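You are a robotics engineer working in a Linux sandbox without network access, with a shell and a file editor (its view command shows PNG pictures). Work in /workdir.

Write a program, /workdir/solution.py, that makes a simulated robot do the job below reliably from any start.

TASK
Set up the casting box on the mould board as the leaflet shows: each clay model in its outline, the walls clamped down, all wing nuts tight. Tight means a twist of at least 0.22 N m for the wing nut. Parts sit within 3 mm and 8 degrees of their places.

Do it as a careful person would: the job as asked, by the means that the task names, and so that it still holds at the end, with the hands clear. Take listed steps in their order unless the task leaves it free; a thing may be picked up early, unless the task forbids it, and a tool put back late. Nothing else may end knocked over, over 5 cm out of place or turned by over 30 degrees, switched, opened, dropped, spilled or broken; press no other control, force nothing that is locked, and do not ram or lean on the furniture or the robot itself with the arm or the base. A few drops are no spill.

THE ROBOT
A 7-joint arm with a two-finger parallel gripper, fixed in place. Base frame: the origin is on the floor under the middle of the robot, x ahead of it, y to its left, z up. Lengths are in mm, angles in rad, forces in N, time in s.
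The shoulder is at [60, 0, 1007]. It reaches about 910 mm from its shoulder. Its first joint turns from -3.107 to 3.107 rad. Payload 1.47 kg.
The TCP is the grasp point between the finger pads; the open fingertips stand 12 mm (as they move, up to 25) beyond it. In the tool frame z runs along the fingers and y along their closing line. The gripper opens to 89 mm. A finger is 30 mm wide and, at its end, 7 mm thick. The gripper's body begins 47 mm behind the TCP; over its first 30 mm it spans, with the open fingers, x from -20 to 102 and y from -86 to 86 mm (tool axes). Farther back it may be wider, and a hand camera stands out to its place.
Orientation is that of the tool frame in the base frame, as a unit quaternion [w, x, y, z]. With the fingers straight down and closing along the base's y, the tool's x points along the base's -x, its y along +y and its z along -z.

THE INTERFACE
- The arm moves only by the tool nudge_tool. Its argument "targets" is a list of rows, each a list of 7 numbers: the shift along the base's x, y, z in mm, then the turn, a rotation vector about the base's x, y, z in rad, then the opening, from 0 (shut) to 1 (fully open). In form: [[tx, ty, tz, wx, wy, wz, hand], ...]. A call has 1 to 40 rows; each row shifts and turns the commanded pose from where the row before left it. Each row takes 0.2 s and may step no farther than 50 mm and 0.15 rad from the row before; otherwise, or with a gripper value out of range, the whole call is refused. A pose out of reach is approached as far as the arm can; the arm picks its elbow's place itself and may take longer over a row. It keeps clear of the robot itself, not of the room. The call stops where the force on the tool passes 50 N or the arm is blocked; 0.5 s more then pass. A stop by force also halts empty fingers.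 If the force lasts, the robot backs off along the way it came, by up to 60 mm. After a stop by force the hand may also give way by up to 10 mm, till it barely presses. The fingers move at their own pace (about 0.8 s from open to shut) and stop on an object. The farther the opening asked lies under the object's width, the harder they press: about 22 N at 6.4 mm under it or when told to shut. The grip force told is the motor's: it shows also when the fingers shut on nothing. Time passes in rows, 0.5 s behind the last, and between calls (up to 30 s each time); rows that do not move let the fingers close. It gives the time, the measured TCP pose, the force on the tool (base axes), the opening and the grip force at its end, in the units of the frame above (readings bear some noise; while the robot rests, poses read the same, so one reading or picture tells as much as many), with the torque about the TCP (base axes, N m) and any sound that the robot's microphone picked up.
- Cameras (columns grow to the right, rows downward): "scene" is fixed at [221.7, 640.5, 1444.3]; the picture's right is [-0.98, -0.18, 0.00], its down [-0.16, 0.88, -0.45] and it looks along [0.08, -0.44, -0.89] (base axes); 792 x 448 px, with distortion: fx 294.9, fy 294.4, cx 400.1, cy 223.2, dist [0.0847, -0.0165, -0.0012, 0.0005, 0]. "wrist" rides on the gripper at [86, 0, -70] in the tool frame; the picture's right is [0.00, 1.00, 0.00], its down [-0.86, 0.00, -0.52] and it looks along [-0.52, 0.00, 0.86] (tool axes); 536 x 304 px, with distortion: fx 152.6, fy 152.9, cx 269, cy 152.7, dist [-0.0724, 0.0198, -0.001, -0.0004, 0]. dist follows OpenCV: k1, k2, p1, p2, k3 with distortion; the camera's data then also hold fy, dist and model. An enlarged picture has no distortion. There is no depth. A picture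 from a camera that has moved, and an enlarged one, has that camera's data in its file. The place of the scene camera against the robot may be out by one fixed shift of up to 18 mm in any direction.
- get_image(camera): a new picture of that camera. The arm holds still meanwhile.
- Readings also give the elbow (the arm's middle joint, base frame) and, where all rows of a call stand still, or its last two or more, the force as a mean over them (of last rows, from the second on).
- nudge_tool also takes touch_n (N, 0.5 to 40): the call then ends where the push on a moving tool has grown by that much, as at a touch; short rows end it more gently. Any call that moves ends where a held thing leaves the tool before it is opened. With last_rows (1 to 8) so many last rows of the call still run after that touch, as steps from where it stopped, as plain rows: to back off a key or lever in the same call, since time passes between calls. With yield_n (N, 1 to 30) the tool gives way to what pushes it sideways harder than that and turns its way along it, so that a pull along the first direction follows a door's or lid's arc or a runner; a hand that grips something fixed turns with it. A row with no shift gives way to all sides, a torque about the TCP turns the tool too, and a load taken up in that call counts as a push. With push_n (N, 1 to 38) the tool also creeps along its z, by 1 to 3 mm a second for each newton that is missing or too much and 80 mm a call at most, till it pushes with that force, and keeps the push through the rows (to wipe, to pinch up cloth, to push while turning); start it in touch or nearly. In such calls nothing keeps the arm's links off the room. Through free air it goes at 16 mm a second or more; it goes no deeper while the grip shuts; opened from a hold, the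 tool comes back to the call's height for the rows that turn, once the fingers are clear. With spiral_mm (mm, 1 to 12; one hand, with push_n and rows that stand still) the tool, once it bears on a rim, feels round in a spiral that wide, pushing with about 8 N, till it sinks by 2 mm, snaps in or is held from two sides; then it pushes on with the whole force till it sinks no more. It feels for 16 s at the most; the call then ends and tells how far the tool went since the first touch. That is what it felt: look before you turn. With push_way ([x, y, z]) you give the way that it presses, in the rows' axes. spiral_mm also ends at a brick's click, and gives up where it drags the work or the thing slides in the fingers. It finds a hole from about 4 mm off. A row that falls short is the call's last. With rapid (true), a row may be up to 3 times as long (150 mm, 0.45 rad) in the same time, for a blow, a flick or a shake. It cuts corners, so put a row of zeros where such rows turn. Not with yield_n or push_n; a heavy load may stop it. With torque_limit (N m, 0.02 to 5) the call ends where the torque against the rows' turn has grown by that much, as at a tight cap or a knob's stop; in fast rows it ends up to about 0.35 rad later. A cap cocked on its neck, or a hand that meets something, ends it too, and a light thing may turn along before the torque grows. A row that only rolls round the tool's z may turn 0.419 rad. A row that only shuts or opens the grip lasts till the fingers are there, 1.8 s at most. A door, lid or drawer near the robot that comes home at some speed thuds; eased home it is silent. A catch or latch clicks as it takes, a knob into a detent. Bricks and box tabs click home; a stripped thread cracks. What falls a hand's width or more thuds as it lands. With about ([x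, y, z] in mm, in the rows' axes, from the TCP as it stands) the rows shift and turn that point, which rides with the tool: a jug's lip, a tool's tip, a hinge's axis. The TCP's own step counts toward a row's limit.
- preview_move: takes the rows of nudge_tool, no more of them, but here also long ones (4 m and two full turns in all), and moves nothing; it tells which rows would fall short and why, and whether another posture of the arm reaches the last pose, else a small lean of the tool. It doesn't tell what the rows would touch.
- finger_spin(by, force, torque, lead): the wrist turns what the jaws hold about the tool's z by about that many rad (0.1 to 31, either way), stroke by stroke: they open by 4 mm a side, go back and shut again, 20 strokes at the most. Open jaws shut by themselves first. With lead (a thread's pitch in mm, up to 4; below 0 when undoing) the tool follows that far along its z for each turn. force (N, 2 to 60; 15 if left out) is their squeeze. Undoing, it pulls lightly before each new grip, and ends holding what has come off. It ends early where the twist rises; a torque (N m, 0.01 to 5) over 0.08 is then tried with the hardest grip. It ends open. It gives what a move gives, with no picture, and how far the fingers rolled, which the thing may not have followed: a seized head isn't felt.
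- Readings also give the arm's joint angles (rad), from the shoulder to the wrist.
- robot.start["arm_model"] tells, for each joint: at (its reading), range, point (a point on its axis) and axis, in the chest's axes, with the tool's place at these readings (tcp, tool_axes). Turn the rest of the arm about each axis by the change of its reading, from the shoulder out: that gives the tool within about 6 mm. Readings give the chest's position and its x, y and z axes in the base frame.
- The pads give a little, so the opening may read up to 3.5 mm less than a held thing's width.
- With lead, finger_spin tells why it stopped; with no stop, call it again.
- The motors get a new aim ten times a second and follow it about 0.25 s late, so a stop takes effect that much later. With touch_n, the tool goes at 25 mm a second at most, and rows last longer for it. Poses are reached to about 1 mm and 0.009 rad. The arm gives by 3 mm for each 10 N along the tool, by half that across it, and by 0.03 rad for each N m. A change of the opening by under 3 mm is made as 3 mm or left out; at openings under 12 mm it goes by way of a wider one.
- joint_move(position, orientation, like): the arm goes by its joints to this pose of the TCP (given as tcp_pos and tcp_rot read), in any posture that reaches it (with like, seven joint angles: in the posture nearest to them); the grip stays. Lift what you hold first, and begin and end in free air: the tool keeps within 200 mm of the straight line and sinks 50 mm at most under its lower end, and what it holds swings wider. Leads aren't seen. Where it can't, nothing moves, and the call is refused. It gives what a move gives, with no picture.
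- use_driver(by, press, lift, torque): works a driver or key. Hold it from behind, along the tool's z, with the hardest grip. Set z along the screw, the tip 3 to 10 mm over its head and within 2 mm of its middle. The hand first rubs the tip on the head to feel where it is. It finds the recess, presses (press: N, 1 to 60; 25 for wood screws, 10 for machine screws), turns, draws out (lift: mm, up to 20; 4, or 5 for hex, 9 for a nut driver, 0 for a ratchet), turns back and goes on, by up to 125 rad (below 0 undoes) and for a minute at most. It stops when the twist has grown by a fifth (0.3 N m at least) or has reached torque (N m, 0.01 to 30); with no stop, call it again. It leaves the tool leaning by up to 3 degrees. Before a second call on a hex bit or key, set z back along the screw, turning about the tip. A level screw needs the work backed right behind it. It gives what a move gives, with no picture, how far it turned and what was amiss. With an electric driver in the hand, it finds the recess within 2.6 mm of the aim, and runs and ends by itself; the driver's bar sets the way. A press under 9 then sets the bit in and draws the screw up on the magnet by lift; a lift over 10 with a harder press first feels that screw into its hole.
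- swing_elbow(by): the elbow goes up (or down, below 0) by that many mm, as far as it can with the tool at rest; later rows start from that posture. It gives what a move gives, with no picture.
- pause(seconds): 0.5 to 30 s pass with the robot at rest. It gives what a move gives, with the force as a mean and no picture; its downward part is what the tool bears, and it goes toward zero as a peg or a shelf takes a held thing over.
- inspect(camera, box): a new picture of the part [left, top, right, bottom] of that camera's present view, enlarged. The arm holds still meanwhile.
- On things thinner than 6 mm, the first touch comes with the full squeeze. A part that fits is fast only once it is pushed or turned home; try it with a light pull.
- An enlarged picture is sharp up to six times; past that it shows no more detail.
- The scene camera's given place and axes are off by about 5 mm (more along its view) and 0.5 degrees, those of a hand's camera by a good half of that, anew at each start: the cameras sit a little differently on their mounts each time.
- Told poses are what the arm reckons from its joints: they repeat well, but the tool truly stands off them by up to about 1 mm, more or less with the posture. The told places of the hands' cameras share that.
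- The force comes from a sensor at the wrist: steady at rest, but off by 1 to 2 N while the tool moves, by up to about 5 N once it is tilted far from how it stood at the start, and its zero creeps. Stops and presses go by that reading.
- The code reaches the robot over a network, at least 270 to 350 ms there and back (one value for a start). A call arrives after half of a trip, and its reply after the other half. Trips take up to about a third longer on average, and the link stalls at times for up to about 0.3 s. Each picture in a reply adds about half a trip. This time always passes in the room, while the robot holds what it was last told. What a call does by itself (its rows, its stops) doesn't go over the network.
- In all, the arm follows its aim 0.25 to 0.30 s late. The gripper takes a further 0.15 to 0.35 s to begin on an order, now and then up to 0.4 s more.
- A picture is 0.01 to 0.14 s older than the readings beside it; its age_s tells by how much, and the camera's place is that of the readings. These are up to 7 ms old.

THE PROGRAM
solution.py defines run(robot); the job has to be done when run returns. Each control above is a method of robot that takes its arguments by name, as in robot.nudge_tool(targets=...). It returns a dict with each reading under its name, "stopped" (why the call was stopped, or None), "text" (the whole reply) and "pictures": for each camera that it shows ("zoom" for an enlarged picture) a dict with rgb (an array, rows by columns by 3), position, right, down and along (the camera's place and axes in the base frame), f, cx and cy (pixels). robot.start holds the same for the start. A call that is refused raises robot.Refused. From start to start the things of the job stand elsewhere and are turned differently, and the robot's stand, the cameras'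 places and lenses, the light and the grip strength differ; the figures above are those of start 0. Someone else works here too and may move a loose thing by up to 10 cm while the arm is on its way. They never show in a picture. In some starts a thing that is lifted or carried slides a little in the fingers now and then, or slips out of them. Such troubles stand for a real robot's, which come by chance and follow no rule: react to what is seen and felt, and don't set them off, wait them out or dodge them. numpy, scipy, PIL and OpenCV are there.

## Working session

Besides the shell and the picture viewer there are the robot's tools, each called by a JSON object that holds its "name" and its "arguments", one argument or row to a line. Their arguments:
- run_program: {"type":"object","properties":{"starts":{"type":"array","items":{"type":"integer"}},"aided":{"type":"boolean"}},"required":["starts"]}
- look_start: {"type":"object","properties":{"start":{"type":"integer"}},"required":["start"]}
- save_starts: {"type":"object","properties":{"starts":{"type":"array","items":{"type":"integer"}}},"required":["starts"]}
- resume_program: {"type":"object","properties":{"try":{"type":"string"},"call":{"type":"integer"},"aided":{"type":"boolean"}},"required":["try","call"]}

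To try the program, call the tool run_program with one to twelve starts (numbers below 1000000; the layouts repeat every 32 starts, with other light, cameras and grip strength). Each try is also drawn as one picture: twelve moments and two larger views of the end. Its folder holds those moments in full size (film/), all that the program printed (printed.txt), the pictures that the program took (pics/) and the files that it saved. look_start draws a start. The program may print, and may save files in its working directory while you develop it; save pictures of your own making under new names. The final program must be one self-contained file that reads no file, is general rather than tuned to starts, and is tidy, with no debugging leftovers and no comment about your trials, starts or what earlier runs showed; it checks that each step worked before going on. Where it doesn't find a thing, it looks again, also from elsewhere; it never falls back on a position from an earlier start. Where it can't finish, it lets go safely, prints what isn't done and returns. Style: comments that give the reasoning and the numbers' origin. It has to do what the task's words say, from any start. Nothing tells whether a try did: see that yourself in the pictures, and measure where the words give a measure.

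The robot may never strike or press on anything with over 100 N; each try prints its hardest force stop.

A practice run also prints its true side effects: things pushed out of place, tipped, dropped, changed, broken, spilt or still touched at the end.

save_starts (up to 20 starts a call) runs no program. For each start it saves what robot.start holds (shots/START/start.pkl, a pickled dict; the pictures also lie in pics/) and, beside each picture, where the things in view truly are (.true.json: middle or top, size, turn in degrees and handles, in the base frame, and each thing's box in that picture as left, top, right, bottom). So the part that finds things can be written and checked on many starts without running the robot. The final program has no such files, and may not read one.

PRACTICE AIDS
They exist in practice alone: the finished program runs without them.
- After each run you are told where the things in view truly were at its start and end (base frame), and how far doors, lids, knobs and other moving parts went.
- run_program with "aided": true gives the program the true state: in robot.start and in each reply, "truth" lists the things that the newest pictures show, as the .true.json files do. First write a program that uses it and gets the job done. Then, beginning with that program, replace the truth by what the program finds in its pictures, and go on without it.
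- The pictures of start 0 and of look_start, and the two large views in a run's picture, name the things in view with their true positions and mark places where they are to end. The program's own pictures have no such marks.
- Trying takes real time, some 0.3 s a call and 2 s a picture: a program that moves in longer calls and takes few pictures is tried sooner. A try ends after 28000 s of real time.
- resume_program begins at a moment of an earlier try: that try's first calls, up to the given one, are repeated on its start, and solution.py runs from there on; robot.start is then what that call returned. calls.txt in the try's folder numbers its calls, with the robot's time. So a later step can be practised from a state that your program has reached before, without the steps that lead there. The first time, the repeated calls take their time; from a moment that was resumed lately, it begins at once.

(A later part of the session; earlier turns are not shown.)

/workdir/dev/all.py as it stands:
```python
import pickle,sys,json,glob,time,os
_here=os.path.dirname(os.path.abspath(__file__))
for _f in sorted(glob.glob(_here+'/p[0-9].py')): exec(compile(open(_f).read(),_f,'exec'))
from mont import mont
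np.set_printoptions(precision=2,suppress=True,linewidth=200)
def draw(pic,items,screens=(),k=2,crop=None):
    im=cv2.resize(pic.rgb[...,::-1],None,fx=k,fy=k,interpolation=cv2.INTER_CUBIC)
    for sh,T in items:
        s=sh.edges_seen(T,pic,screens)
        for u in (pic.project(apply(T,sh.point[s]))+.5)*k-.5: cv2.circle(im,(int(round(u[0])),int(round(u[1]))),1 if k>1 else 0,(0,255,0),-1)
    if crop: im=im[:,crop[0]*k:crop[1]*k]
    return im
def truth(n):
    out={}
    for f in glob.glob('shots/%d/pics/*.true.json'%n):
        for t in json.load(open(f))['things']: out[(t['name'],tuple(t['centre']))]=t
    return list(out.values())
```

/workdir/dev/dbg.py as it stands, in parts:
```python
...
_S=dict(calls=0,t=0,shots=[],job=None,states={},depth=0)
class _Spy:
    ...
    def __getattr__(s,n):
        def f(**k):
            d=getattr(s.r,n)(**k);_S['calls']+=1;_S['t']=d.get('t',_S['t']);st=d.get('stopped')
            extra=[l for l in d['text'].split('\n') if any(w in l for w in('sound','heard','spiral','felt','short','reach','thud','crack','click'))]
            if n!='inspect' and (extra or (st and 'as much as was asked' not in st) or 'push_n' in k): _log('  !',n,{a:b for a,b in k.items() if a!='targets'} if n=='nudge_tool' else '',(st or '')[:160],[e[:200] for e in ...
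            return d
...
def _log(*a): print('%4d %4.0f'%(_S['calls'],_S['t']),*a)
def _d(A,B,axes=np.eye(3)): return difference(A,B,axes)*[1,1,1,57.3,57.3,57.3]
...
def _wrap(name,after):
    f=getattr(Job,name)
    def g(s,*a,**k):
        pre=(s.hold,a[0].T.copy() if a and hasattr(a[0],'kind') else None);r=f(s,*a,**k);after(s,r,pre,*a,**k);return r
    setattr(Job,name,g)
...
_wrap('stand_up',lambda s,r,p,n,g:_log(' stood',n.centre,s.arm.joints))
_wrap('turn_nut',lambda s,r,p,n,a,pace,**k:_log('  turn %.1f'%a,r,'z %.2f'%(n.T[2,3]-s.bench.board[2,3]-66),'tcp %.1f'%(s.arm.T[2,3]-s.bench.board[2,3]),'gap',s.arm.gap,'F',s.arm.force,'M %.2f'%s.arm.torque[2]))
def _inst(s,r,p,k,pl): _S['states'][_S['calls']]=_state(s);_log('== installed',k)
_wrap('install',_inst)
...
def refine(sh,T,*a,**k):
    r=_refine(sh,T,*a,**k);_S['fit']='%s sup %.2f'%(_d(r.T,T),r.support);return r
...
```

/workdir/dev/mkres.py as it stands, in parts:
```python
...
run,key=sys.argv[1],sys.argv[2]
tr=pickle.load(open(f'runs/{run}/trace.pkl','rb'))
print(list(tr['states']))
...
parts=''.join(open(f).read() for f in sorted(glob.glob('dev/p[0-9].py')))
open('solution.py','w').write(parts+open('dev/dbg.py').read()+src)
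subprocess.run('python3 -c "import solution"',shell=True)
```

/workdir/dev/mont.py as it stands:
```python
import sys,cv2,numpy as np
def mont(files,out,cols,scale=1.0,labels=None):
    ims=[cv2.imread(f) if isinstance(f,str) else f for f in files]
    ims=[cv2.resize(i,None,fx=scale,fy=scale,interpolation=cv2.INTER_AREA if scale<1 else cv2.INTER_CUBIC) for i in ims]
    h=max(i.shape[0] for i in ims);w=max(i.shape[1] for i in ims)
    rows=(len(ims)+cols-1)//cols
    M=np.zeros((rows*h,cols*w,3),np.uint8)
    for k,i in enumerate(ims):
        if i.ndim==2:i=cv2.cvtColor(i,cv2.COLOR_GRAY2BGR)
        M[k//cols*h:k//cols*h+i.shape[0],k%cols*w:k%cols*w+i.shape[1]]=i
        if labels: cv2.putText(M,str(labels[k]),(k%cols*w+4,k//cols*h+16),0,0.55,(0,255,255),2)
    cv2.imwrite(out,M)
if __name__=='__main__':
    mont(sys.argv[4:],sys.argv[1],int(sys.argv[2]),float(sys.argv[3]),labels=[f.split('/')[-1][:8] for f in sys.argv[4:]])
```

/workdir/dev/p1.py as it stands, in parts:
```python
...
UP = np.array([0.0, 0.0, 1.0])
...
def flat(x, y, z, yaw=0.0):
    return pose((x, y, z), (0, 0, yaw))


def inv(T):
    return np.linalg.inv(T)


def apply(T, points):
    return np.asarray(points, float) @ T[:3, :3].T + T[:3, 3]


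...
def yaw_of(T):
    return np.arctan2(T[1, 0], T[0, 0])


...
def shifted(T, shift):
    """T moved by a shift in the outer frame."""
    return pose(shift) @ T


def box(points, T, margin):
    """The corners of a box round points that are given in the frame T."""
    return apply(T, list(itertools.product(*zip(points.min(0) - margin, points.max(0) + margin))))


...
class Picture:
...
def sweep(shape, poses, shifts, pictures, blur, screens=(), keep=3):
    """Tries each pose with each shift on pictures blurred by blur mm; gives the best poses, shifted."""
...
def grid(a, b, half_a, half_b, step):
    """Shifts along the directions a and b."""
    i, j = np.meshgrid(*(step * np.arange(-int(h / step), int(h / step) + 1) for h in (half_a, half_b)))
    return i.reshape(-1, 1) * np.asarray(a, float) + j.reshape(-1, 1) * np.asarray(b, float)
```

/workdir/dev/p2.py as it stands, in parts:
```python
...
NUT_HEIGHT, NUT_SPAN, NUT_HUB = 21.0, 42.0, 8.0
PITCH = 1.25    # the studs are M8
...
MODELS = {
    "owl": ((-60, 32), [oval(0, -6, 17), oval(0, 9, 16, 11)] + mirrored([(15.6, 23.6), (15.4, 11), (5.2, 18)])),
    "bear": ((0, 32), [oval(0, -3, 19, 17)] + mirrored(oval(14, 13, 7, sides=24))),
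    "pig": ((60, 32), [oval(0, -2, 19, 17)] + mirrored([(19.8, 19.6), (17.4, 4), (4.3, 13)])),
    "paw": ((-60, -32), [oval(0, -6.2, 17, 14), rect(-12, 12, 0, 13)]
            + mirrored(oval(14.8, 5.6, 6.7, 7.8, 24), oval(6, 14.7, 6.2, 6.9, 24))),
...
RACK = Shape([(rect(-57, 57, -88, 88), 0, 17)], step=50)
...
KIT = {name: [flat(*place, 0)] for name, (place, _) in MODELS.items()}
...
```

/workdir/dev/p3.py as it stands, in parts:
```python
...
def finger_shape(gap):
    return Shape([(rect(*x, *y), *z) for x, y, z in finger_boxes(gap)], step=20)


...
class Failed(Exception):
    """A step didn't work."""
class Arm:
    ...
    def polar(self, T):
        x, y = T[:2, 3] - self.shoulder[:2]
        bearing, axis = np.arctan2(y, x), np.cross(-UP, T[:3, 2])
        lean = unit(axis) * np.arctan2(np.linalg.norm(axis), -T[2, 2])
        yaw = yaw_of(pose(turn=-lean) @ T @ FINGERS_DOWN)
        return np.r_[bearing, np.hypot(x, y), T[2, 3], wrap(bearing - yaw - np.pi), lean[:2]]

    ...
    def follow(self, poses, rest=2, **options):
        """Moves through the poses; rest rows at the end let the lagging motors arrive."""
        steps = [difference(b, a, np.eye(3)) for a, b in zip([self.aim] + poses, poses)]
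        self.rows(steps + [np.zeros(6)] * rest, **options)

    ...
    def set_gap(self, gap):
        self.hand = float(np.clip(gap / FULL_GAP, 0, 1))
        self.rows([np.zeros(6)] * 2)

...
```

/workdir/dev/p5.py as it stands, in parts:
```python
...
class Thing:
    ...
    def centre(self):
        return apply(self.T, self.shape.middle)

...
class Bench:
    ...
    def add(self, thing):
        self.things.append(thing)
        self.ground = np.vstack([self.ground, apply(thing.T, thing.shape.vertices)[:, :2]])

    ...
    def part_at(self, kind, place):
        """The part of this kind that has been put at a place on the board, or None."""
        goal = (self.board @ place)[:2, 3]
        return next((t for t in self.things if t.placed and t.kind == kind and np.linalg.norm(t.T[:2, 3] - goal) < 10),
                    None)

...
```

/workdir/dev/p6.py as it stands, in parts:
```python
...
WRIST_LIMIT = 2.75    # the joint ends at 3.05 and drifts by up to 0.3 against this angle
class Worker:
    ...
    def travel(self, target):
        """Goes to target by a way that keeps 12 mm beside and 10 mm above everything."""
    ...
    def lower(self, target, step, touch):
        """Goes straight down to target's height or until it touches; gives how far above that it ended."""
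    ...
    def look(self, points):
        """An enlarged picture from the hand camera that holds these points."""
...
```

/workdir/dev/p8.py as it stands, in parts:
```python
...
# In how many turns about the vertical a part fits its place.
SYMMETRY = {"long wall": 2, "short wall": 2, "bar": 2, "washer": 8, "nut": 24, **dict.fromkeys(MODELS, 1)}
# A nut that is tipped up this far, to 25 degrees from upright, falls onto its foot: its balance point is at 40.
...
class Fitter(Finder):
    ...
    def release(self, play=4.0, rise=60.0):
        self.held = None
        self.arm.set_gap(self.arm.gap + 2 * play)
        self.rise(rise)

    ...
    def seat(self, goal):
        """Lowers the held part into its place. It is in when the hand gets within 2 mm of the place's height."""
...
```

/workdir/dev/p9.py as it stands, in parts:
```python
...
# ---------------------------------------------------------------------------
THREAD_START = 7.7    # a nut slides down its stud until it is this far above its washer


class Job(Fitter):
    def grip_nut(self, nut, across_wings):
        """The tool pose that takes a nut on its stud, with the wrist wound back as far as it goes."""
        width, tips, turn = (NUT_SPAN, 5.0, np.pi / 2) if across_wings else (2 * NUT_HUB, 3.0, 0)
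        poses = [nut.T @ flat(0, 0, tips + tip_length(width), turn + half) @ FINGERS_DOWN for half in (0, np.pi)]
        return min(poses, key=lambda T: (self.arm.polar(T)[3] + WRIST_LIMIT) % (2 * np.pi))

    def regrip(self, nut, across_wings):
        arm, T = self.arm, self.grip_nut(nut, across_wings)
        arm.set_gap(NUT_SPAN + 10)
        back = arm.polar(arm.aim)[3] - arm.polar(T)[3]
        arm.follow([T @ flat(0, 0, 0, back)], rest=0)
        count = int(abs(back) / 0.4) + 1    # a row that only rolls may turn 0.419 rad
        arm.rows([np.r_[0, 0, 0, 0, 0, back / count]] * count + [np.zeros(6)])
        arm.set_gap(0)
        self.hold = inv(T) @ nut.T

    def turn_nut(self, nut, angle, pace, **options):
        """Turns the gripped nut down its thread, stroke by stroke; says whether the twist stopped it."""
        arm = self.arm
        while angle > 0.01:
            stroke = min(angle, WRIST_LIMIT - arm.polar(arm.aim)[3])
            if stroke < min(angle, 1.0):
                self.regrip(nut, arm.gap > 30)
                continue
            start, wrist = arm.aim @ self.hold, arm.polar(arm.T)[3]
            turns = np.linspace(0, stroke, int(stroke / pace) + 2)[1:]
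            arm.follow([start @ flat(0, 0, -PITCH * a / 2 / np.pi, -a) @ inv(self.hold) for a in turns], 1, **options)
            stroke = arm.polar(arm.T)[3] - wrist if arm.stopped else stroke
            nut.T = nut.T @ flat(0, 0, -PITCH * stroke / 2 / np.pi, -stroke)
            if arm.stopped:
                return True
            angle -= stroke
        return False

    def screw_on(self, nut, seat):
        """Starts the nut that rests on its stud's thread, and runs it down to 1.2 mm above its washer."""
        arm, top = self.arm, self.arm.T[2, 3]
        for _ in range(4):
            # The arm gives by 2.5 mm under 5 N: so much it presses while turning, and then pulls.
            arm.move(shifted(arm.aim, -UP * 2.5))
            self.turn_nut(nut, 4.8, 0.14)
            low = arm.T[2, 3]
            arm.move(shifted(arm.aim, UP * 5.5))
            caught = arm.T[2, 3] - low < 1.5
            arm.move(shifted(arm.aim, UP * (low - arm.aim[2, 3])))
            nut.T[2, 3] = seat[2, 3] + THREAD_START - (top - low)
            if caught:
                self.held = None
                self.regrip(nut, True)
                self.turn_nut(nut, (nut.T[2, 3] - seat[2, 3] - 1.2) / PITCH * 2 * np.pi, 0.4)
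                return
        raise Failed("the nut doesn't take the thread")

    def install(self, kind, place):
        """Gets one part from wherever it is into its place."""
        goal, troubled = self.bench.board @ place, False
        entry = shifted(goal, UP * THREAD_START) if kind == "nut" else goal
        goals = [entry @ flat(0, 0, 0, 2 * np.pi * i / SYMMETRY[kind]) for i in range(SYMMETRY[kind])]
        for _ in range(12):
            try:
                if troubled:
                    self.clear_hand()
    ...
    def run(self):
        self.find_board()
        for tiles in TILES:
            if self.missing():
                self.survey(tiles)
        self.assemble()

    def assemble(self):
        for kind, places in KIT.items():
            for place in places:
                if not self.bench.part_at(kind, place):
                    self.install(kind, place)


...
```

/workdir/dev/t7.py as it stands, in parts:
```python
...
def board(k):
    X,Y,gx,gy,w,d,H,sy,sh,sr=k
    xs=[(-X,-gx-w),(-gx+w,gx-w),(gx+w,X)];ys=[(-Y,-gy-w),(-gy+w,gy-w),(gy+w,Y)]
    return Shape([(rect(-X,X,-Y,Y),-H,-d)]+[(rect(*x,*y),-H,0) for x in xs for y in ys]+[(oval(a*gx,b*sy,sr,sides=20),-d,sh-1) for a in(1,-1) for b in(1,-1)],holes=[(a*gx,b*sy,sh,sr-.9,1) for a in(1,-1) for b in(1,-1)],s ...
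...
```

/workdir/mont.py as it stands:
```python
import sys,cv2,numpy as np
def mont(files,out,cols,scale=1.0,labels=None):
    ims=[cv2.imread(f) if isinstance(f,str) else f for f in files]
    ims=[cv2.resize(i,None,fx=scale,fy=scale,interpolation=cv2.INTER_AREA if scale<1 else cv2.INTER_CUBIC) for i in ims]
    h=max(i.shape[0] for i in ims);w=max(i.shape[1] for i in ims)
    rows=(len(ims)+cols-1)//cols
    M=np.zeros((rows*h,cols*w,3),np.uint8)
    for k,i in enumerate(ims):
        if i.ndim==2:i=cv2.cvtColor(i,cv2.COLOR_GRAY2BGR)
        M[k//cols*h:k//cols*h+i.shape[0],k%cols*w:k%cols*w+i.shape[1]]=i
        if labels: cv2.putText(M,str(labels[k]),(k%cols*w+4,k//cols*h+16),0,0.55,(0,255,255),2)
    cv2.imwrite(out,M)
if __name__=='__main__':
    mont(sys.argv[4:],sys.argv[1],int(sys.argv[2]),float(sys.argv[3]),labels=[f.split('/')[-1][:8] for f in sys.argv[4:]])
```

View /tmp/m.png

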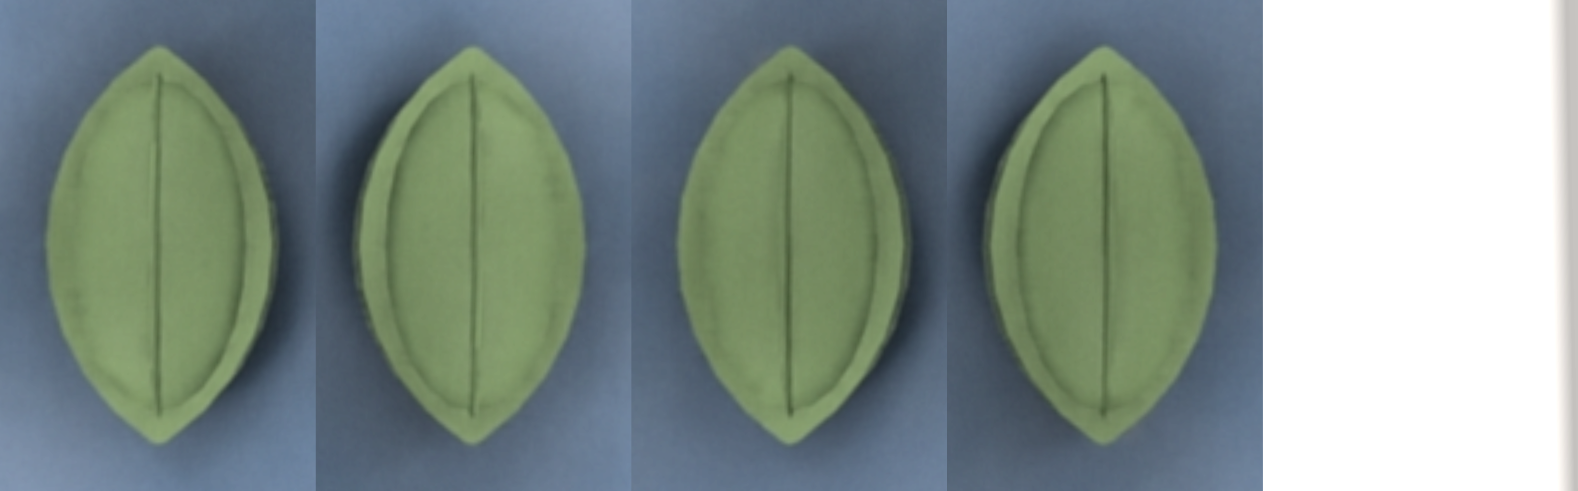

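```bash
cd /workdir && python3 - <<'EOF'
p=open('dev/p8.py').read()
p=p.replace('''SYMMETRY = {"long wall": 2, "short wall": 2, "bar": 2, "washer": 8, "nut": 24, **dict.fromkeys(MODELS, 1)}''',
'''SYMMETRY = {**dict.fromkeys(MODELS, 1), "leaf": 2, "long wall": 2, "short wall": 2, "bar": 2, "washer": 8, "nut": 24}''')
open('dev/p8.py','w').write(p)
p=open('dev/p9.py').read()
p=p.replace('''THREAD_START = 7.7    # a nut slides down its stud until it is this far above its washer
''','''THREAD_START = 7.7    # a nut slides down its stud until it is this far above its washer
SNUG, TIGHT = 0.15, 0.4    # N m; the job asks for 0.22, and the wrist's reading is good to 0.04
''')
p=p.replace('''    def install(self, kind, place):''','''    def take_nut(self, nut):
        """Looks how a nut stands on its stud, and brings the open jaws down beside the flats of its wings."""
        self.arm.set_gap(NUT_SPAN + 10)
        self.travel(shifted(self.grip_nut(nut, False), UP * 32))
        picture, screens = self.look(box(nut.shape.vertices, nut.T, 14)), self.bench.screens(nut)
        poses = [nut.T @ flat(0, 0, 0, yaw) for yaw in np.arange(-1.6, 1.6, 0.08)]
        fit = max((refine(nut.shape, T, [picture], (0.4, 0.4, 2, 0.003, 0.003, 0.1), screens=screens)
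                   for T in sweep(nut.shape, poses, grid(UP, UP, 8, 0, 1), [picture], 0.7, screens)),
                  key=lambda fit: fit.support)
        if fit.support < 0.5:
            raise Failed("a nut isn't seen on its stud")
        nut.T = flat(*nut.T[:2, 3], fit.T[2, 3], yaw_of(fit.T))
        if self.lower(self.grip_nut(nut, False), 4, 4) > 2.5:
            raise Failed("a finger met something beside a nut")

    def tighten(self, nut, seat, twist, undo=0.0):
        """Turns a nut until it withstands a twist while the hand rests, and then back by undo.

        The jaws take the hub, and when that slips they come up against the flats of the wings.
        """
        arm = self.arm
        self.take_nut(nut)
        zero = arm.torque[2]
        self.regrip(nut, False)
        # Once seated, the twist rises by 6 N m a radian: with the arm's lag, 0.05 rad a row adds 0.4 N m at most.
        pace = None
        while arm.torque[2] - zero < twist:
            if nut.T[2, 3] < seat[2, 3] - 3:
                raise Failed("a nut turns on without getting tight")
            if pace:
                self.turn_nut(nut, 0.03, 0.03)
                pace -= 1
            elif self.turn_nut(nut, 3.0, 0.05, torque_limit=0.12):
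                pace = 8
        if nut.T[2, 3] > seat[2, 3] + 2:
            raise Failed("a nut has jammed above its washer")
        if undo:
            self.turn_nut(nut, -undo, 0.14)
        self.release(8)

    def clamp(self):
        """Tightens the two nuts of each bar by turns.

        A bar rocks on its wall: the first nut levers the far end up until the second nut stops it.
        So the first is eased again, by the 0.8 rad that the wings have between the jaws and 1 rad
        more, which lets the second bring the bar down level. A last round proves that all four hold.
        """
        seats = [self.bench.board @ place for place in KIT["nut"]]
        nuts = [self.bench.part_at("nut", place) for place in KIT["nut"]]
        for first, second in ((0, 2), (1, 3)):
            self.tighten(nuts[first], seats[first], SNUG, undo=1.8)
            for i in (second, first):
                self.tighten(nuts[i], seats[i], TIGHT)
        for i in (2, 0, 3, 1):
            self.tighten(nuts[i], seats[i], TIGHT)

    def install(self, kind, place):''')
old=p[p.index("    def turn_nut("):p.index("    def screw_on(")]
new='''    def turn_nut(self, nut, angle, pace, **options):
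        """Turns the gripped nut down its thread (up, below 0), in strokes; says whether the twist stopped it."""
        arm, way = self.arm, np.sign(angle)
        while abs(angle) > 0.01:
            stroke = min(abs(angle), WRIST_LIMIT - way * arm.polar(arm.aim)[3])
            if stroke < min(abs(angle), 1.0):
                self.regrip(nut, arm.gap > 30, way)
                continue
            start, wrist = arm.aim @ self.hold, arm.polar(arm.aim)[3]
            turns = way * np.linspace(0, stroke, int(stroke / pace) + 2)[1:]
            arm.follow([start @ flat(0, 0, -PITCH * a / 2 / np.pi, -a) @ inv(self.hold) for a in turns], **options)
            turned = arm.polar(arm.aim)[3] - wrist
            nut.T = nut.T @ flat(0, 0, -PITCH * turned / 2 / np.pi, -turned)
            if arm.stopped:
                return True
            angle -= turned
        return False

'''
p=p.replace(old,new)
p=p.replace('''    def grip_nut(self, nut, across_wings):
        """The tool pose that takes a nut on its stud, with the wrist wound back as far as it goes."""''','''    def grip_nut(self, nut, across_wings, way=1):
        """The tool pose that takes a nut on its stud, with the wrist wound back for a turn this way."""''')
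p=p.replace("key=lambda T: (self.arm.polar(T)[3] + WRIST_LIMIT) % (2 * np.pi))","key=lambda T: (way * self.arm.polar(T)[3] + WRIST_LIMIT) % (2 * np.pi))")
p=p.replace('''    def regrip(self, nut, across_wings):
        arm, T = self.arm, self.grip_nut(nut, across_wings)''','''    def regrip(self, nut, across_wings, way=1):
        arm, T = self.arm, self.grip_nut(nut, across_wings, way)''')
p=p.replace('''        self.assemble()

''','''        self.assemble()
        self.clamp()

''')
open('dev/p9.py','w').write(p)
p=open('dev/dbg.py').read()
p=p.replace("def _inst(","""_wrap('take_nut',lambda s,r,p,n:_log('take nut z %.2f'%(n.T[2,3]-s.bench.board[2,3]-66),_d(n.T,p[1]),_S['fit'],'M %.2f'%s.arm.torque[2]))
_wrap('tighten',lambda s,r,p,n,*a,**k:_log('== tight z %.2f'%(n.T[2,3]-s.bench.board[2,3]-66)))
def _inst(""")
p=p.replace("_log('  turn %.1f'%a,r,","_log('  turn %.2f'%a,r,")
p=p.replace("if n!='inspect' and (extra or (st and 'as much as was asked' not in st)","if n!='inspect' and (extra or (st and 'as much as was asked' not in st and 'by the amount asked' not in st)")
open('dev/dbg.py','w').write(p)
EOF
echo "
def _main(j): j.clamp()" > dev/x2.py
python3 dev/mkres.py 018_start0 628 dev/x2.py
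```

```text
[371, 462, 547, 628]
```

{"name": "resume_program", "arguments": {
  "try": "018_start0",
  "call": 627
}}

```text
start 0: the program ran to its end; ended at 2159 s after 278 calls; force stops 0; side effects: none; picture: runs/020_start0/film.png
truly, at the start (base frame, mm): owl model middle [584.0, 12.0, 749.0], turned 142.0 degrees; bear model middle [745.0, -110.0, 749.0], turned -47.0 degrees; pig model middle [723.0, -30.0, 748.0], turned -159.0 degrees; paw model middle [540.0, 106.0, 748.0], turned 149.0 degrees; heart model middle [720.0, 152.0, 748.0], turned 90.0 degrees; leaf model middle [812.0, 155.0, 748.0], turned 11.0 degrees; long mould wall middle [217.0, 506.0, 772.0], turned -22.0 degrees; short mould wall middle [183.0, 421.0, 772.0], turned -22.0 degrees; clamp bar middle [394.0, 695.0, 746.0], turned -40.0 degrees; long mould wall middle [234.0, 549.0, 772.0], turned -22.0 degrees; short mould wall middle [200.0, 464.0, 772.0], turned -22.0 degrees; clamp bar middle [328.0, 671.0, 746.0], turned -42.0 degrees; thick washer middle [601.0, 162.0, 744.0], turned -74.0 degrees; thick washer middle [631.0, -85.0, 744.0], turned 66.0 degrees; thick washer middle [663.0, 25.0, 744.0], turned -113.0 degrees; thick washer middle [816.0, 2.0, 744.0], turned -112.0 degrees
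truly, at the end (base frame, mm): owl model middle [433.0, 376.0, 767.0], turned -45.0 degrees; bear model middle [476.0, 334.0, 767.0], turned -45.0 degrees; pig model middle [517.0, 291.0, 766.0], turned -45.0 degrees; paw model middle [389.0, 331.0, 766.0], turned -45.0 degrees; heart model middle [429.0, 288.0, 766.0], turned -46.0 degrees; leaf model middle [473.0, 247.0, 766.0], turned -45.0 degrees; long mould wall middle [504.0, 362.0, 778.0], turned 135.0 degrees; short mould wall middle [523.0, 241.0, 778.0], turned -135.0 degrees; clamp bar middle [382.0, 382.0, 810.0], turned 45.0 degrees; long mould wall middle [402.0, 261.0, 778.0], turned 135.0 degrees; short mould wall middle [382.0, 382.0, 778.0], turned -135.0 degrees; clamp bar middle [523.0, 241.0, 810.0], turned 45.0 degrees; thick washer middle [465.0, 466.0, 820.0], turned -111.0 degrees; thick washer middle [299.0, 298.0, 820.0], turned 147.0 degrees; thick washer middle [606.0, 323.0, 820.0], turned -74.0 degrees; thick washer middle [439.0, 157.0, 820.0], turned 9.0 degrees
7] M 0.49
 842 2038 == tight z 0.32
 846 2048 take nut z 1.05 [ 0.   0.   0.8  0.   0.  24. ] [ 0.2  0.2  0.1 -0.   0.  -0.4] sup 0.67 M -0.03
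 851 2057   turn 3.00 True z 0.99 tcp 95.3 gap 16.3 F [ 0.2 -0.1 -1.8] M -0.09
 852 2058   turn 0.03 False z 0.98 tcp 95.3 gap 16.3 F [-0.6 -0.8 -1.3] M 0.06
 853 2060   turn 0.03 False z 0.98 tcp 95.3 gap 16.7 F [ 0.1 -0.5 -1.6] M 0.12
 854 2062   turn 0.03 False z 0.97 tcp 95.3 gap 16.7 F [-0.1 -0.5 -1.7] M 0.12
 855 2063   turn 0.03 False z 0.97 tcp 95.3 gap 16.7 F [-1.2 -2.   0.3] M 0.32
 856 2065   turn 0.03 False z 0.96 tcp 95.3 gap 17.3 F [ 0.8  0.3 -1.6] M 0.36
 857 2067   turn 0.03 False z 0.95 tcp 95.3 gap 17.3 F [ 0.6 -0.5 -1.5] M 0.52
 859 2070 == tight z 0.95
 863 2080 take nut z 0.15 [ 0.   0.  -0.7  0.   0.  25.3] [ 0.3 -0.1  0.2  0.   0.1  0.5] sup 0.63 M -0.03
 868 2089   turn 3.00 True z 0.08 tcp 94.3 gap 16.7 F [ 0.   0.1 -1.5] M -0.04
 869 2090   turn 0.03 False z 0.08 tcp 94.3 gap 16.7 F [-0.3 -0.1 -1.4] M 0.14
 870 2092   turn 0.03 False z 0.07 tcp 94.3 gap 16.7 F [-0.2 -0.2 -1.4] M 0.25
 871 2094   turn 0.03 False z 0.07 tcp 94.3 gap 17.3 F [ 0.3 -0.8 -1.4] M 0.36
 872 2096   turn 0.03 False z 0.06 tcp 94.3 gap 17.7 F [ 0.  -0.1 -1.6] M 0.58
 874 2099 == tight z 0.06
 878 2108 take nut z 0.01 [ 0.   0.  -0.3  0.   0.  25.3] [ 0.2 -0.2  0.1  0.   0.   1.3] sup 0.47 M -0.02
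 883 2117   turn 3.00 True z -0.05 tcp 94.2 gap 16.3 F [-0.1 -0.3 -1.5] M -0.05
 884 2119   turn 0.03 False z -0.05 tcp 94.2 gap 16.7 F [ 0.  -0.2 -1.6] M 0.07
 885 2121   turn 0.03 False z -0.06 tcp 94.2 gap 16.7 F [ 0.4 -0.1 -1.5] M 0.09
 886 2122   turn 0.03 False z -0.07 tcp 94.2 gap 16.7 F [-0.4 -0.7 -1.3] M 0.23
 887 2124   turn 0.03 False z -0.07 tcp 94.2 gap 17.3 F [-0.5 -0.8 -1.6] M 0.39
 889 2128 == tight z -0.07
 893 2137 take nut z -0.06 [ 0.   0.  -0.4  0.   0.  24.6] [ 0.1  0.1 -0.1 -0.   0.  -0.5] sup 0.54 M -0.03
 898 2145   turn 3.00 True z -0.12 tcp 93.6 gap 16.3 F [-0.6  0.1 -1.8] M -0.12
 899 2147   turn 0.03 False z -0.12 tcp 93.6 gap 16.3 F [-0.4 -0.1 -1.4] M 0.05
 900 2148   turn 0.03 False z -0.13 tcp 93.6 gap 16.7 F [-0.2 -0.3 -1.4] M 0.10
 901 2150   turn 0.03 False z -0.13 tcp 93.6 gap 16.7 F [-0.4 -0.6 -1.6] M 0.12
 902 2152   turn 0.03 False z -0.14 tcp 93.6 gap 16.7 F [-0.3 -0.7 -1.6] M 0.19
 903 2154   turn 0.03 False z -0.15 tcp 93.6 gap 17.3 F [-0.8 -1.3 -1.1] M 0.27
 904 2155   turn 0.03 False z -0.15 tcp 93.6 gap 17.3 F [ 0.5 -0.2 -1.6] M 0.47
 906 2159 == tight z -0.15
 906 2159 end, cpu 6
```

```bash
cd /workdir; cat runs/020_start0/printed.txt
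```

```text
 632 1504 take nut z 2.49 [ 0.   0.   1.3  0.   0.  -0.6] [-0.2  0.1  0.4 -0.  -0.   0. ] sup 0.60 M -0.01
 638 1527   turn 3.00 False z 1.89 tcp 95.4 gap 16.7 F [-0.3 -0.6 -5. ] M -0.02
 644 1552   turn 3.00 False z 1.29 tcp 95.9 gap 16.7 F [-0.2 -3.6 -2.1] M 0.02
 650 1576   turn 3.00 False z 0.70 tcp 96.4 gap 16.3 F [ 0.3 -0.3 -2.5] M 0.03
 655 1590   turn 3.00 True z 0.55 tcp 96.0 gap 16.3 F [-0.8 -0.9 -2.1] M -0.05
 656 1592   turn 0.03 False z 0.54 tcp 96.0 gap 16.3 F [-0.3 -0.4 -2.2] M 0.07
 657 1593   turn 0.03 False z 0.54 tcp 96.0 gap 16.3 F [-0.5 -0.3 -2.1] M 0.08
 658 1595   turn 0.03 False z 0.53 tcp 96.0 gap 16.7 F [ 0.  -0.5 -2.1] M 0.08
 659 1597   turn 0.03 False z 0.53 tcp 96.0 gap 16.7 F [-0.2 -0.1 -2.1] M 0.06
 660 1598   turn 0.03 False z 0.52 tcp 96.0 gap 16.7 F [-0.3 -0.2 -2.1] M 0.09
 661 1600   turn 0.03 False z 0.51 tcp 96.0 gap 16.7 F [-0.2 -0.6 -2.2] M 0.10
 662 1602   turn 0.03 False z 0.51 tcp 96.0 gap 16.7 F [ 0.  -0.6 -2.2] M 0.10
 663 1603   turn 0.03 False z 0.50 tcp 96.0 gap 16.7 F [-0.1 -0.4 -2.1] M 0.12
 664 1605   turn 3.00 True z 0.49 tcp 96.0 gap 16.7 F [-0.3 -0.2 -2.3] M -0.03
 665 1606   turn 0.03 False z 0.49 tcp 95.9 gap 16.7 F [-0.3 -0.4 -2.3] M 0.11
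 666 1608   turn 0.03 False z 0.48 tcp 95.9 gap 16.7 F [-0.6 -0.3 -2.3] M 0.14
 667 1612   turn -1.80 False z 0.84 tcp 96.5 gap 16.7 F [-1.  -1.   0.4] M -0.05
 669 1616 == tight z 0.84
 673 1624 take nut z 2.20 [ 0.   0.   1.   0.   0.  -2.3] [-0.1 -0.2 -1.5  0.  -0.   0. ] sup 0.54 M -0.02
 679 1644   turn 3.00 False z 1.61 tcp 95.1 gap 16.7 F [ 0.8 -2.9 -1.9] M -0.02
 686 1670   turn 3.00 False z 1.01 tcp 95.2 gap 16.3 F [-0.1 -0.1 -2.2] M -0.02
 693 1697   turn 3.00 True z 0.49 tcp 95.4 gap 16.3 F [-0.5  0.  -2.2] M -0.09
 694 1698   turn 0.03 False z 0.48 tcp 95.4 gap 16.3 F [-0.3 -0.1 -2.2] M 0.10
 695 1700   turn 0.03 False z 0.48 tcp 95.4 gap 16.3 F [-0.3 -0.6 -2.4] M 0.08
 696 1702   turn 0.03 False z 0.47 tcp 95.4 gap 16.3 F [-0.5 -0.4 -2.2] M 0.10
 697 1704   turn 0.03 False z 0.46 tcp 95.4 gap 16.3 F [-0.4 -0.4 -2.1] M 0.05
 698 1705   turn 0.03 False z 0.46 tcp 95.4 gap 16.7 F [-0.4 -0.2 -2.1] M 0.10
 699 1707   turn 0.03 False z 0.45 tcp 95.3 gap 16.7 F [-0.4 -0.2 -2.2] M 0.10
 700 1709   turn 0.03 False z 0.45 tcp 95.3 gap 16.7 F [-0.5 -0.5 -2.2] M 0.09
 701 1710   turn 0.03 False z 0.44 tcp 95.3 gap 16.7 F [-0.6 -0.5 -2.1] M 0.09
 702 1714   turn 3.00 True z 0.38 tcp 95.3 gap 16.7 F [-0.2 -0.4 -2.2] M -0.04
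 703 1715   turn 0.03 False z 0.37 tcp 95.3 gap 16.7 F [-0.7 -0.5 -1.7] M 0.12
 704 1717   turn 0.03 False z 0.37 tcp 95.3 gap 16.7 F [-0.8 -0.4 -2. ] M 0.14
 705 1719   turn 0.03 False z 0.36 tcp 95.3 gap 16.7 F [-0.4 -0.4 -2.2] M 0.11
 706 1720   turn 0.03 False z 0.36 tcp 95.3 gap 16.7 F [-0.7 -0.6 -1.8] M 0.16
 707 1722   turn 0.03 False z 0.35 tcp 95.3 gap 16.7 F [-0.4 -0.3 -2.1] M 0.09
 708 1724   turn 0.03 False z 0.34 tcp 95.3 gap 16.7 F [-0.4 -0.7 -2. ] M 0.18
 709 1725   turn 0.03 False z 0.34 tcp 95.2 gap 16.7 F [ 0.   0.4 -1.8] M 0.11
 710 1727   turn 0.03 False z 0.33 tcp 95.2 gap 16.7 F [-0.2 -0.8 -1.6] M 0.21
 711 1729   turn 3.00 True z 0.30 tcp 95.2 gap 16.7 F [-0.6 -0.2 -1.9] M 0.03
 712 1731   turn 0.03 False z 0.29 tcp 95.2 gap 16.7 F [-0.2  0.  -2. ] M 0.28
 713 1733   turn 0.03 False z 0.29 tcp 95.2 gap 16.7 F [-1.  -2.2 -0.5] M 0.28
 714 1734   turn 0.03 False z 0.28 tcp 95.2 gap 16.7 F [-1.  -2.1 -0.6] M 0.29
 715 1736   turn 0.03 False z 0.28 tcp 95.2 gap 16.7 F [ 0.5  0.1 -2.2] M 0.22
 716 1738   turn 0.03 False z 0.27 tcp 95.1 gap 16.7 F [-0.1 -0.8 -2.1] M 0.23
 717 1739   turn 0.03 False z 0.26 tcp 95.1 gap 16.7 F [-0.6 -1.1 -1.9] M 0.24
 718 1741   turn 0.03 False z 0.26 tcp 95.1 gap 17.3 F [-1.3 -2.3 -0.7] M 0.35
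 719 1743   turn 0.03 False z 0.25 tcp 95.1 gap 17.3 F [ 0.3 -0.3 -2.2] M 0.36
 720 1744   turn 3.00 True z 0.25 tcp 95.1 gap 16.7 F [-0.2 -0.5 -2. ] M -0.04
 721 1746   turn 0.03 False z 0.25 tcp 95.1 gap 16.7 F [-0.4 -1.3 -1.6] M 0.17
 722 1747   turn 0.03 False z 0.24 tcp 95.1 gap 16.7 F [ 0.6  0.1 -2.1] M 0.30
 723 1749   turn 0.03 False z 0.24 tcp 95.1 gap 17.3 F [ 0.5 -0.3 -1.9] M 0.33
 724 1751   turn 0.03 False z 0.23 tcp 95.1 gap 17.3 F [-1.4 -2.2 -0.7] M 0.41
 726 1754 == tight z 0.23
 730 1767 take nut z 0.97 [  0.    0.    0.1   0.    0.  -21.7] [-0.3 -0.   0.1 -0.  -0.   5.5] sup 0.88 M -0.02
 735 1775   turn 3.00 True z 0.91 tcp 94.9 gap 16.3 F [-0.2 -1.  -1.7] M -0.05
 736 1777   turn 0.03 False z 0.90 tcp 94.9 gap 16.7 F [-0.3 -0.2 -2. ] M 0.09
 737 1778   turn 0.03 False z 0.90 tcp 94.9 gap 16.7 F [-0.3 -0.7 -1.9] M 0.13
 738 1780   turn 0.03 False z 0.89 tcp 94.9 gap 16.7 F [ 0.7  0.4 -2.2] M 0.10
 739 1782   turn 0.03 False z 0.89 tcp 94.9 gap 16.7 F [ 0.1 -0.3 -2.1] M 0.13
 740 1784   turn 0.03 False z 0.88 tcp 94.9 gap 16.7 F [ 0.  -0.5 -2.1] M 0.14
 741 1785   turn 0.03 False z 0.87 tcp 94.9 gap 16.7 F [-0.1 -0.7 -1.9] M 0.22
 742 1787   turn 0.03 False z 0.87 tcp 94.9 gap 16.7 F [ 0.1 -0.3 -2.1] M 0.20
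 743 1789   turn 0.03 False z 0.86 tcp 94.9 gap 16.7 F [ 0.3 -0.1 -2. ] M 0.17
 744 1790   turn 3.00 True z 0.86 tcp 94.9 gap 16.7 F [-0.4 -0.5 -2. ] M -0.06
 745 1792   turn 0.03 False z 0.86 tcp 94.9 gap 16.7 F [ 0.5 -0.1 -2.2] M 0.21
 746 1793   turn 0.03 False z 0.85 tcp 94.9 gap 16.7 F [ 0.4 -0.5 -2.3] M 0.22
 747 1795   turn 0.03 False z 0.85 tcp 94.8 gap 16.7 F [ 0.  -0.6 -2.4] M 0.36
 748 1797   turn 0.03 False z 0.84 tcp 94.7 gap 17.3 F [ 0.7 -0.4 -2.3] M 0.36
 749 1798   turn 0.03 False z 0.83 tcp 94.7 gap 17.3 F [ 0.5 -0.5 -2.3] M 0.25
 750 1800   turn 0.03 False z 0.83 tcp 94.7 gap 17.3 F [-0.1 -0.3 -2.2] M 0.35
 751 1802   turn 0.03 False z 0.82 tcp 94.7 gap 17.3 F [ 0.2 -0.7 -2.2] M 0.34
 752 1804   turn 0.03 False z 0.82 tcp 94.7 gap 17.7 F [-0.1 -0.7 -2. ] M 0.44
 754 1807 == tight z 0.82
 758 1816 take nut z 0.77 [ 0.   0.  -0.4  0.   0.  -0.7] [ 0.2  0.3 -0.4 -0.  -0.  -5.3] sup 0.81 M -0.03
 764 1840   turn 3.00 False z 0.18 tcp 94.2 gap 16.7 F [ 0.5 -1.1 -3.3] M -0.01
 770 1864   turn 3.00 False z -0.42 tcp 94.2 gap 16.7 F [ 0.4  0.3 -3.9] M -0.03
 776 1886   turn 3.00 True z -0.77 tcp 94.3 gap 16.3 F [-0.2 -0.6 -1.6] M -0.09
 777 1888   turn 0.03 False z -0.78 tcp 94.3 gap 16.3 F [ 0.4 -0.1 -2. ] M 0.04
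 778 1890   turn 0.03 False z -0.78 tcp 94.3 gap 16.7 F [-0.1 -0.3 -2. ] M 0.04
 779 1891   turn 0.03 False z -0.79 tcp 94.3 gap 16.7 F [ 0.2 -0.1 -1.9] M 0.05
 780 1893   turn 0.03 False z -0.79 tcp 94.3 gap 16.7 F [ 0.  -0.3 -1.9] M 0.05
 781 1895   turn 0.03 False z -0.80 tcp 94.3 gap 16.7 F [-0.1  0.2 -2.2] M 0.05
 782 1896   turn 0.03 False z -0.81 tcp 94.3 gap 16.7 F [ 0.4 -0.2 -2.1] M 0.04
 783 1898   turn 0.03 False z -0.81 tcp 94.3 gap 16.7 F [ 0.  -0.5 -1.8] M 0.05
 784 1900   turn 0.03 False z -0.82 tcp 94.3 gap 16.7 F [ 0.2  0.1 -2. ] M 0.08
 785 1901   turn 3.00 True z -0.82 tcp 94.3 gap 16.7 F [ 0.  -0.2 -1.9] M -0.06
 786 1903   turn 0.03 False z -0.83 tcp 94.3 gap 16.7 F [ 0.   0.  -1.6] M 0.08
 787 1904   turn 0.03 False z -0.83 tcp 94.2 gap 16.7 F [ 0.5  0.1 -1.8] M 0.10
 788 1906   turn 0.03 False z -0.84 tcp 94.2 gap 16.7 F [ 0.2  0.  -1.8] M 0.11
 789 1908   turn 0.03 False z -0.84 tcp 94.2 gap 16.7 F [ 0.4  0.4 -1.8] M 0.10
 790 1910   turn 0.03 False z -0.85 tcp 94.2 gap 16.7 F [ 0.   0.3 -1.8] M 0.11
 791 1911   turn 0.03 False z -0.86 tcp 94.2 gap 16.7 F [-0.1 -0.1 -2. ] M 0.13
 792 1915   turn -1.80 False z -0.50 tcp 94.7 gap 16.7 F [-0.1 -0.3 -1.9] M -0.03
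 794 1919 == tight z -0.50
 798 1927 take nut z 1.62 [ 0.   0.   0.4  0.   0.  -4.4] [-0.   0.1  1.2  0.   0.  -0.1] sup 0.64 M -0.03
 804 1949   turn 3.00 False z 1.02 tcp 94.9 gap 16.7 F [ 2.   0.1 -5.7] M -0.02
 810 1976   turn 3.00 False z 0.43 tcp 95.7 gap 16.3 F [ 0.2  0.2 -2.1] M 0.04
 815 1989   turn 3.00 True z 0.34 tcp 95.6 gap 16.3 F [-0.3 -0.1 -1.8] M -0.09
 816 1991   turn 0.03 False z 0.34 tcp 95.6 gap 16.3 F [-0.2 -0.3 -2. ] M 0.05
 817 1993   turn 0.03 False z 0.33 tcp 95.6 gap 16.3 F [-0.1 -0.4 -2. ] M 0.10
 818 1994   turn 0.03 False z 0.32 tcp 95.6 gap 16.7 F [-0.1 -0.2 -1.9] M 0.06
 819 1996   turn 0.03 False z 0.32 tcp 95.5 gap 16.7 F [ 0.1 -0.3 -2. ] M 0.09
 820 1998   turn 0.03 False z 0.31 tcp 95.5 gap 16.7 F [-0.3 -0.8 -1.6] M 0.13
 821 1999   turn 0.03 False z 0.31 tcp 95.5 gap 16.7 F [-0.5 -0.6 -2. ] M 0.35
 822 2001   turn 0.03 False z 0.30 tcp 95.5 gap 17.7 F [-0.7 -1.2 -1.5] M 0.64
 824 2005 == tight z 0.30
 828 2014 take nut z 0.42 [  0.    0.    0.9   0.    0.  -21.4] [ 0.   0.1  0.1  0.  -0.   2.2] sup 0.43 M -0.02
 833 2022   turn 3.00 True z 0.36 tcp 94.1 gap 16.3 F [-0.1  0.2 -1.9] M -0.12
 834 2024   turn 0.03 False z 0.36 tcp 94.1 gap 16.3 F [-0.1 -0.1 -1.7] M 0.08
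 835 2026   turn 0.03 False z 0.35 tcp 94.1 gap 16.7 F [ 0.  -0.2 -1.9] M 0.12
 836 2027   turn 0.03 False z 0.34 tcp 94.1 gap 16.7 F [-0.1 -0.2 -1.8] M 0.11
 837 2029   turn 0.03 False z 0.34 tcp 94.0 gap 16.7 F [-0.3 -0.4 -1.5] M 0.21
 838 2030   turn 0.03 False z 0.33 tcp 94.0 gap 16.7 F [-0.7 -0.8 -1.4] M 0.24
 839 2032   turn 0.03 False z 0.33 tcp 94.0 gap 17.3 F [-0.7 -1.4 -1.5] M 0.31
 840 2034   turn 0.03 False z 0.32 tcp 94.0 gap 17.3 F [ 0.9  0.4 -1.7] M 0.49
 842 2038 == tight z 0.32
 846 2048 take nut z 1.05 [ 0.   0.   0.8  0.   0.  24. ] [ 0.2  0.2  0.1 -0.   0.  -0.4] sup 0.67 M -0.03
 851 2057   turn 3.00 True z 0.99 tcp 95.3 gap 16.3 F [ 0.2 -0.1 -1.8] M -0.09
 852 2058   turn 0.03 False z 0.98 tcp 95.3 gap 16.3 F [-0.6 -0.8 -1.3] M 0.06
 853 2060   turn 0.03 False z 0.98 tcp 95.3 gap 16.7 F [ 0.1 -0.5 -1.6] M 0.12
 854 2062   turn 0.03 False z 0.97 tcp 95.3 gap 16.7 F [-0.1 -0.5 -1.7] M 0.12
 855 2063   turn 0.03 False z 0.97 tcp 95.3 gap 16.7 F [-1.2 -2.   0.3] M 0.32
 856 2065   turn 0.03 False z 0.96 tcp 95.3 gap 17.3 F [ 0.8  0.3 -1.6] M 0.36
 857 2067   turn 0.03 False z 0.95 tcp 95.3 gap 17.3 F [ 0.6 -0.5 -1.5] M 0.52
 859 2070 == tight z 0.95
 863 2080 take nut z 0.15 [ 0.   0.  -0.7  0.   0.  25.3] [ 0.3 -0.1  0.2  0.   0.1  0.5] sup 0.63 M -0.03
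 868 2089   turn 3.00 True z 0.08 tcp 94.3 gap 16.7 F [ 0.   0.1 -1.5] M -0.04
 869 2090   turn 0.03 False z 0.08 tcp 94.3 gap 16.7 F [-0.3 -0.1 -1.4] M 0.14
 870 2092   turn 0.03 False z 0.07 tcp 94.3 gap 16.7 F [-0.2 -0.2 -1.4] M 0.25
 871 2094   turn 0.03 False z 0.07 tcp 94.3 gap 17.3 F [ 0.3 -0.8 -1.4] M 0.36
 872 2096   turn 0.03 False z 0.06 tcp 94.3 gap 17.7 F [ 0.  -0.1 -1.6] M 0.58
 874 2099 == tight z 0.06
 878 2108 take nut z 0.01 [ 0.   0.  -0.3  0.   0.  25.3] [ 0.2 -0.2  0.1  0.   0.   1.3] sup 0.47 M -0.02
 883 2117   turn 3.00 True z -0.05 tcp 94.2 gap 16.3 F [-0.1 -0.3 -1.5] M -0.05
 884 2119   turn 0.03 False z -0.05 tcp 94.2 gap 16.7 F [ 0.  -0.2 -1.6] M 0.07
 885 2121   turn 0.03 False z -0.06 tcp 94.2 gap 16.7 F [ 0.4 -0.1 -1.5] M 0.09
 886 2122   turn 0.03 False z -0.07 tcp 94.2 gap 16.7 F [-0.4 -0.7 -1.3] M 0.23
 887 2124   turn 0.03 False z -0.07 tcp 94.2 gap 17.3 F [-0.5 -0.8 -1.6] M 0.39
 889 2128 == tight z -0.07
 893 2137 take nut z -0.06 [ 0.   0.  -0.4  0.   0.  24.6] [ 0.1  0.1 -0.1 -0.   0.  -0.5] sup 0.54 M -0.03
 898 2145   turn 3.00 True z -0.12 tcp 93.6 gap 16.3 F [-0.6  0.1 -1.8] M -0.12
 899 2147   turn 0.03 False z -0.12 tcp 93.6 gap 16.3 F [-0.4 -0.1 -1.4] M 0.05
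 900 2148   turn 0.03 False z -0.13 tcp 93.6 gap 16.7 F [-0.2 -0.3 -1.4] M 0.10
 901 2150   turn 0.03 False z -0.13 tcp 93.6 gap 16.7 F [-0.4 -0.6 -1.6] M 0.12
 902 2152   turn 0.03 False z -0.14 tcp 93.6 gap 16.7 F [-0.3 -0.7 -1.6] M 0.19
 903 2154   turn 0.03 False z -0.15 tcp 93.6 gap 17.3 F [-0.8 -1.3 -1.1] M 0.27
 904 2155   turn 0.03 False z -0.15 tcp 93.6 gap 17.3 F [ 0.5 -0.2 -1.6] M 0.47
 906 2159 == tight z -0.15
 906 2159 end, cpu 6
```

```bash
cd /workdir && cat > dev/tr.py <<'EOF'
from all import *
def load(run): return pickle.load(open(f'runs/{run}/trace.pkl','rb'))
def pic_of(s,c):
    d=dict(rgb=s['rgb'],f=s['f'][0],fy=s['f'][1],cx=s['centre'][0]+.5,cy=s['centre'][1]+.5,right=s['told'][:3,0],down=s['told'][:3,1],along=s['told'][:3,2],position=s['told'][:3,3])
    return Picture(d,c,[(finger_shape(round(s['gap']+2)),s['T'])])
def bench_of(st):
    b=Bench(st['B'],np.array([60.,0,1007]))
    for k,T,pl in st['things']:
        t=Thing(k,T);t.placed=pl;b.add(t)
    b.rack=[(RACK,T) for T in st['rack']]
    return b
def sheet(ims,cols,path='/tmp/m.png'):
    h,w=ims[0].shape[:2];ims=[cv2.resize(i,(w,h)) for i in ims]
    while len(ims)%cols: ims.append(np.zeros_like(ims[0]))
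    cv2.imwrite(path,np.vstack([np.hstack(ims[i:i+cols]) for i in range(0,len(ims),cols)]))
def label(im,t): cv2.putText(im,str(t),(5,20),0,0.6,(0,255,255),2);return im
EOF
cat > dev/t20.py <<'EOF'
from tr import *
st=load('018_start0')['states'][628];b=bench_of(st);ims=[]
for s in load('020_start0')['shots']:
    p=pic_of(s,st['c'])
    nut=min((t for t in b.things if t.kind=='nut'),key=lambda t:np.linalg.norm(t.centre[:2]-s['T'][:2,3]))
    sc=b.screens(nut)
    poses=[nut.T@flat(0,0,0,y) for y in np.arange(-1.6,1.6,.08)]
    r=[]
    for sp in (0.4,1.0):
        fit=max((refine(nut.shape,T,[p],(sp,sp,2,.003,.003,.1),screens=sc) for T in sweep(nut.shape,poses,grid(UP,UP,8,0,1),[p],.7,sc)),key=lambda f:f.support)
        r.append('%s sup %.2f n %d'%(apply(inv(nut.T),fit.T[:3,3])+[0,0,1.2],fit.support,fit.count))
    print(s['call'],r)
    ims.append(label(draw(p,[(nut.shape,fit.T)],sc,k=2,crop=(130,406)),s['call']))
sheet(ims[:6],3)
EOF
python3 dev/t20.py
```

```text
631 ['[0.29 0.11 2.49] sup 0.88 n 186', '[1.14 0.07 3.75] sup 0.94 n 198']
672 ['[-0.27 -0.37  2.2 ] sup 0.77 n 190', '[-1.03 -0.41  3.26] sup 0.83 n 197']
729 ['[-0.06  0.26  0.79] sup 0.90 n 216', '[0.21 0.93 1.83] sup 0.90 n 230']
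757 ['[-0.17  0.35  0.77] sup 0.81 n 181', '[-1.04  0.35  2.86] sup 0.84 n 196']
797 ['[-0.19 -0.02  1.62] sup 0.90 n 226', '[-0.83 -0.    2.48] sup 0.92 n 238']
827 ['[-0.13  0.11  0.36] sup 0.92 n 202', '[-0.75  0.17  1.34] sup 0.90 n 227']
845 ['[-0.33 -0.01  0.89] sup 0.89 n 219', '[-0.84  0.3   1.69] sup 0.90 n 230']
862 ['[ 0.04 -0.23  0.18] sup 0.94 n 201', '[-0.06 -0.23  0.04] sup 0.94 n 201']
877 ['[-0.13  0.02  0.02] sup 0.83 n 218', '[-0.49  0.23  0.61] sup 0.83 n 245']
892 ['[-0.08  0.13 -0.07] sup 0.88 n 200', '[-0.26  0.38  0.4 ] sup 0.87 n 207']
```

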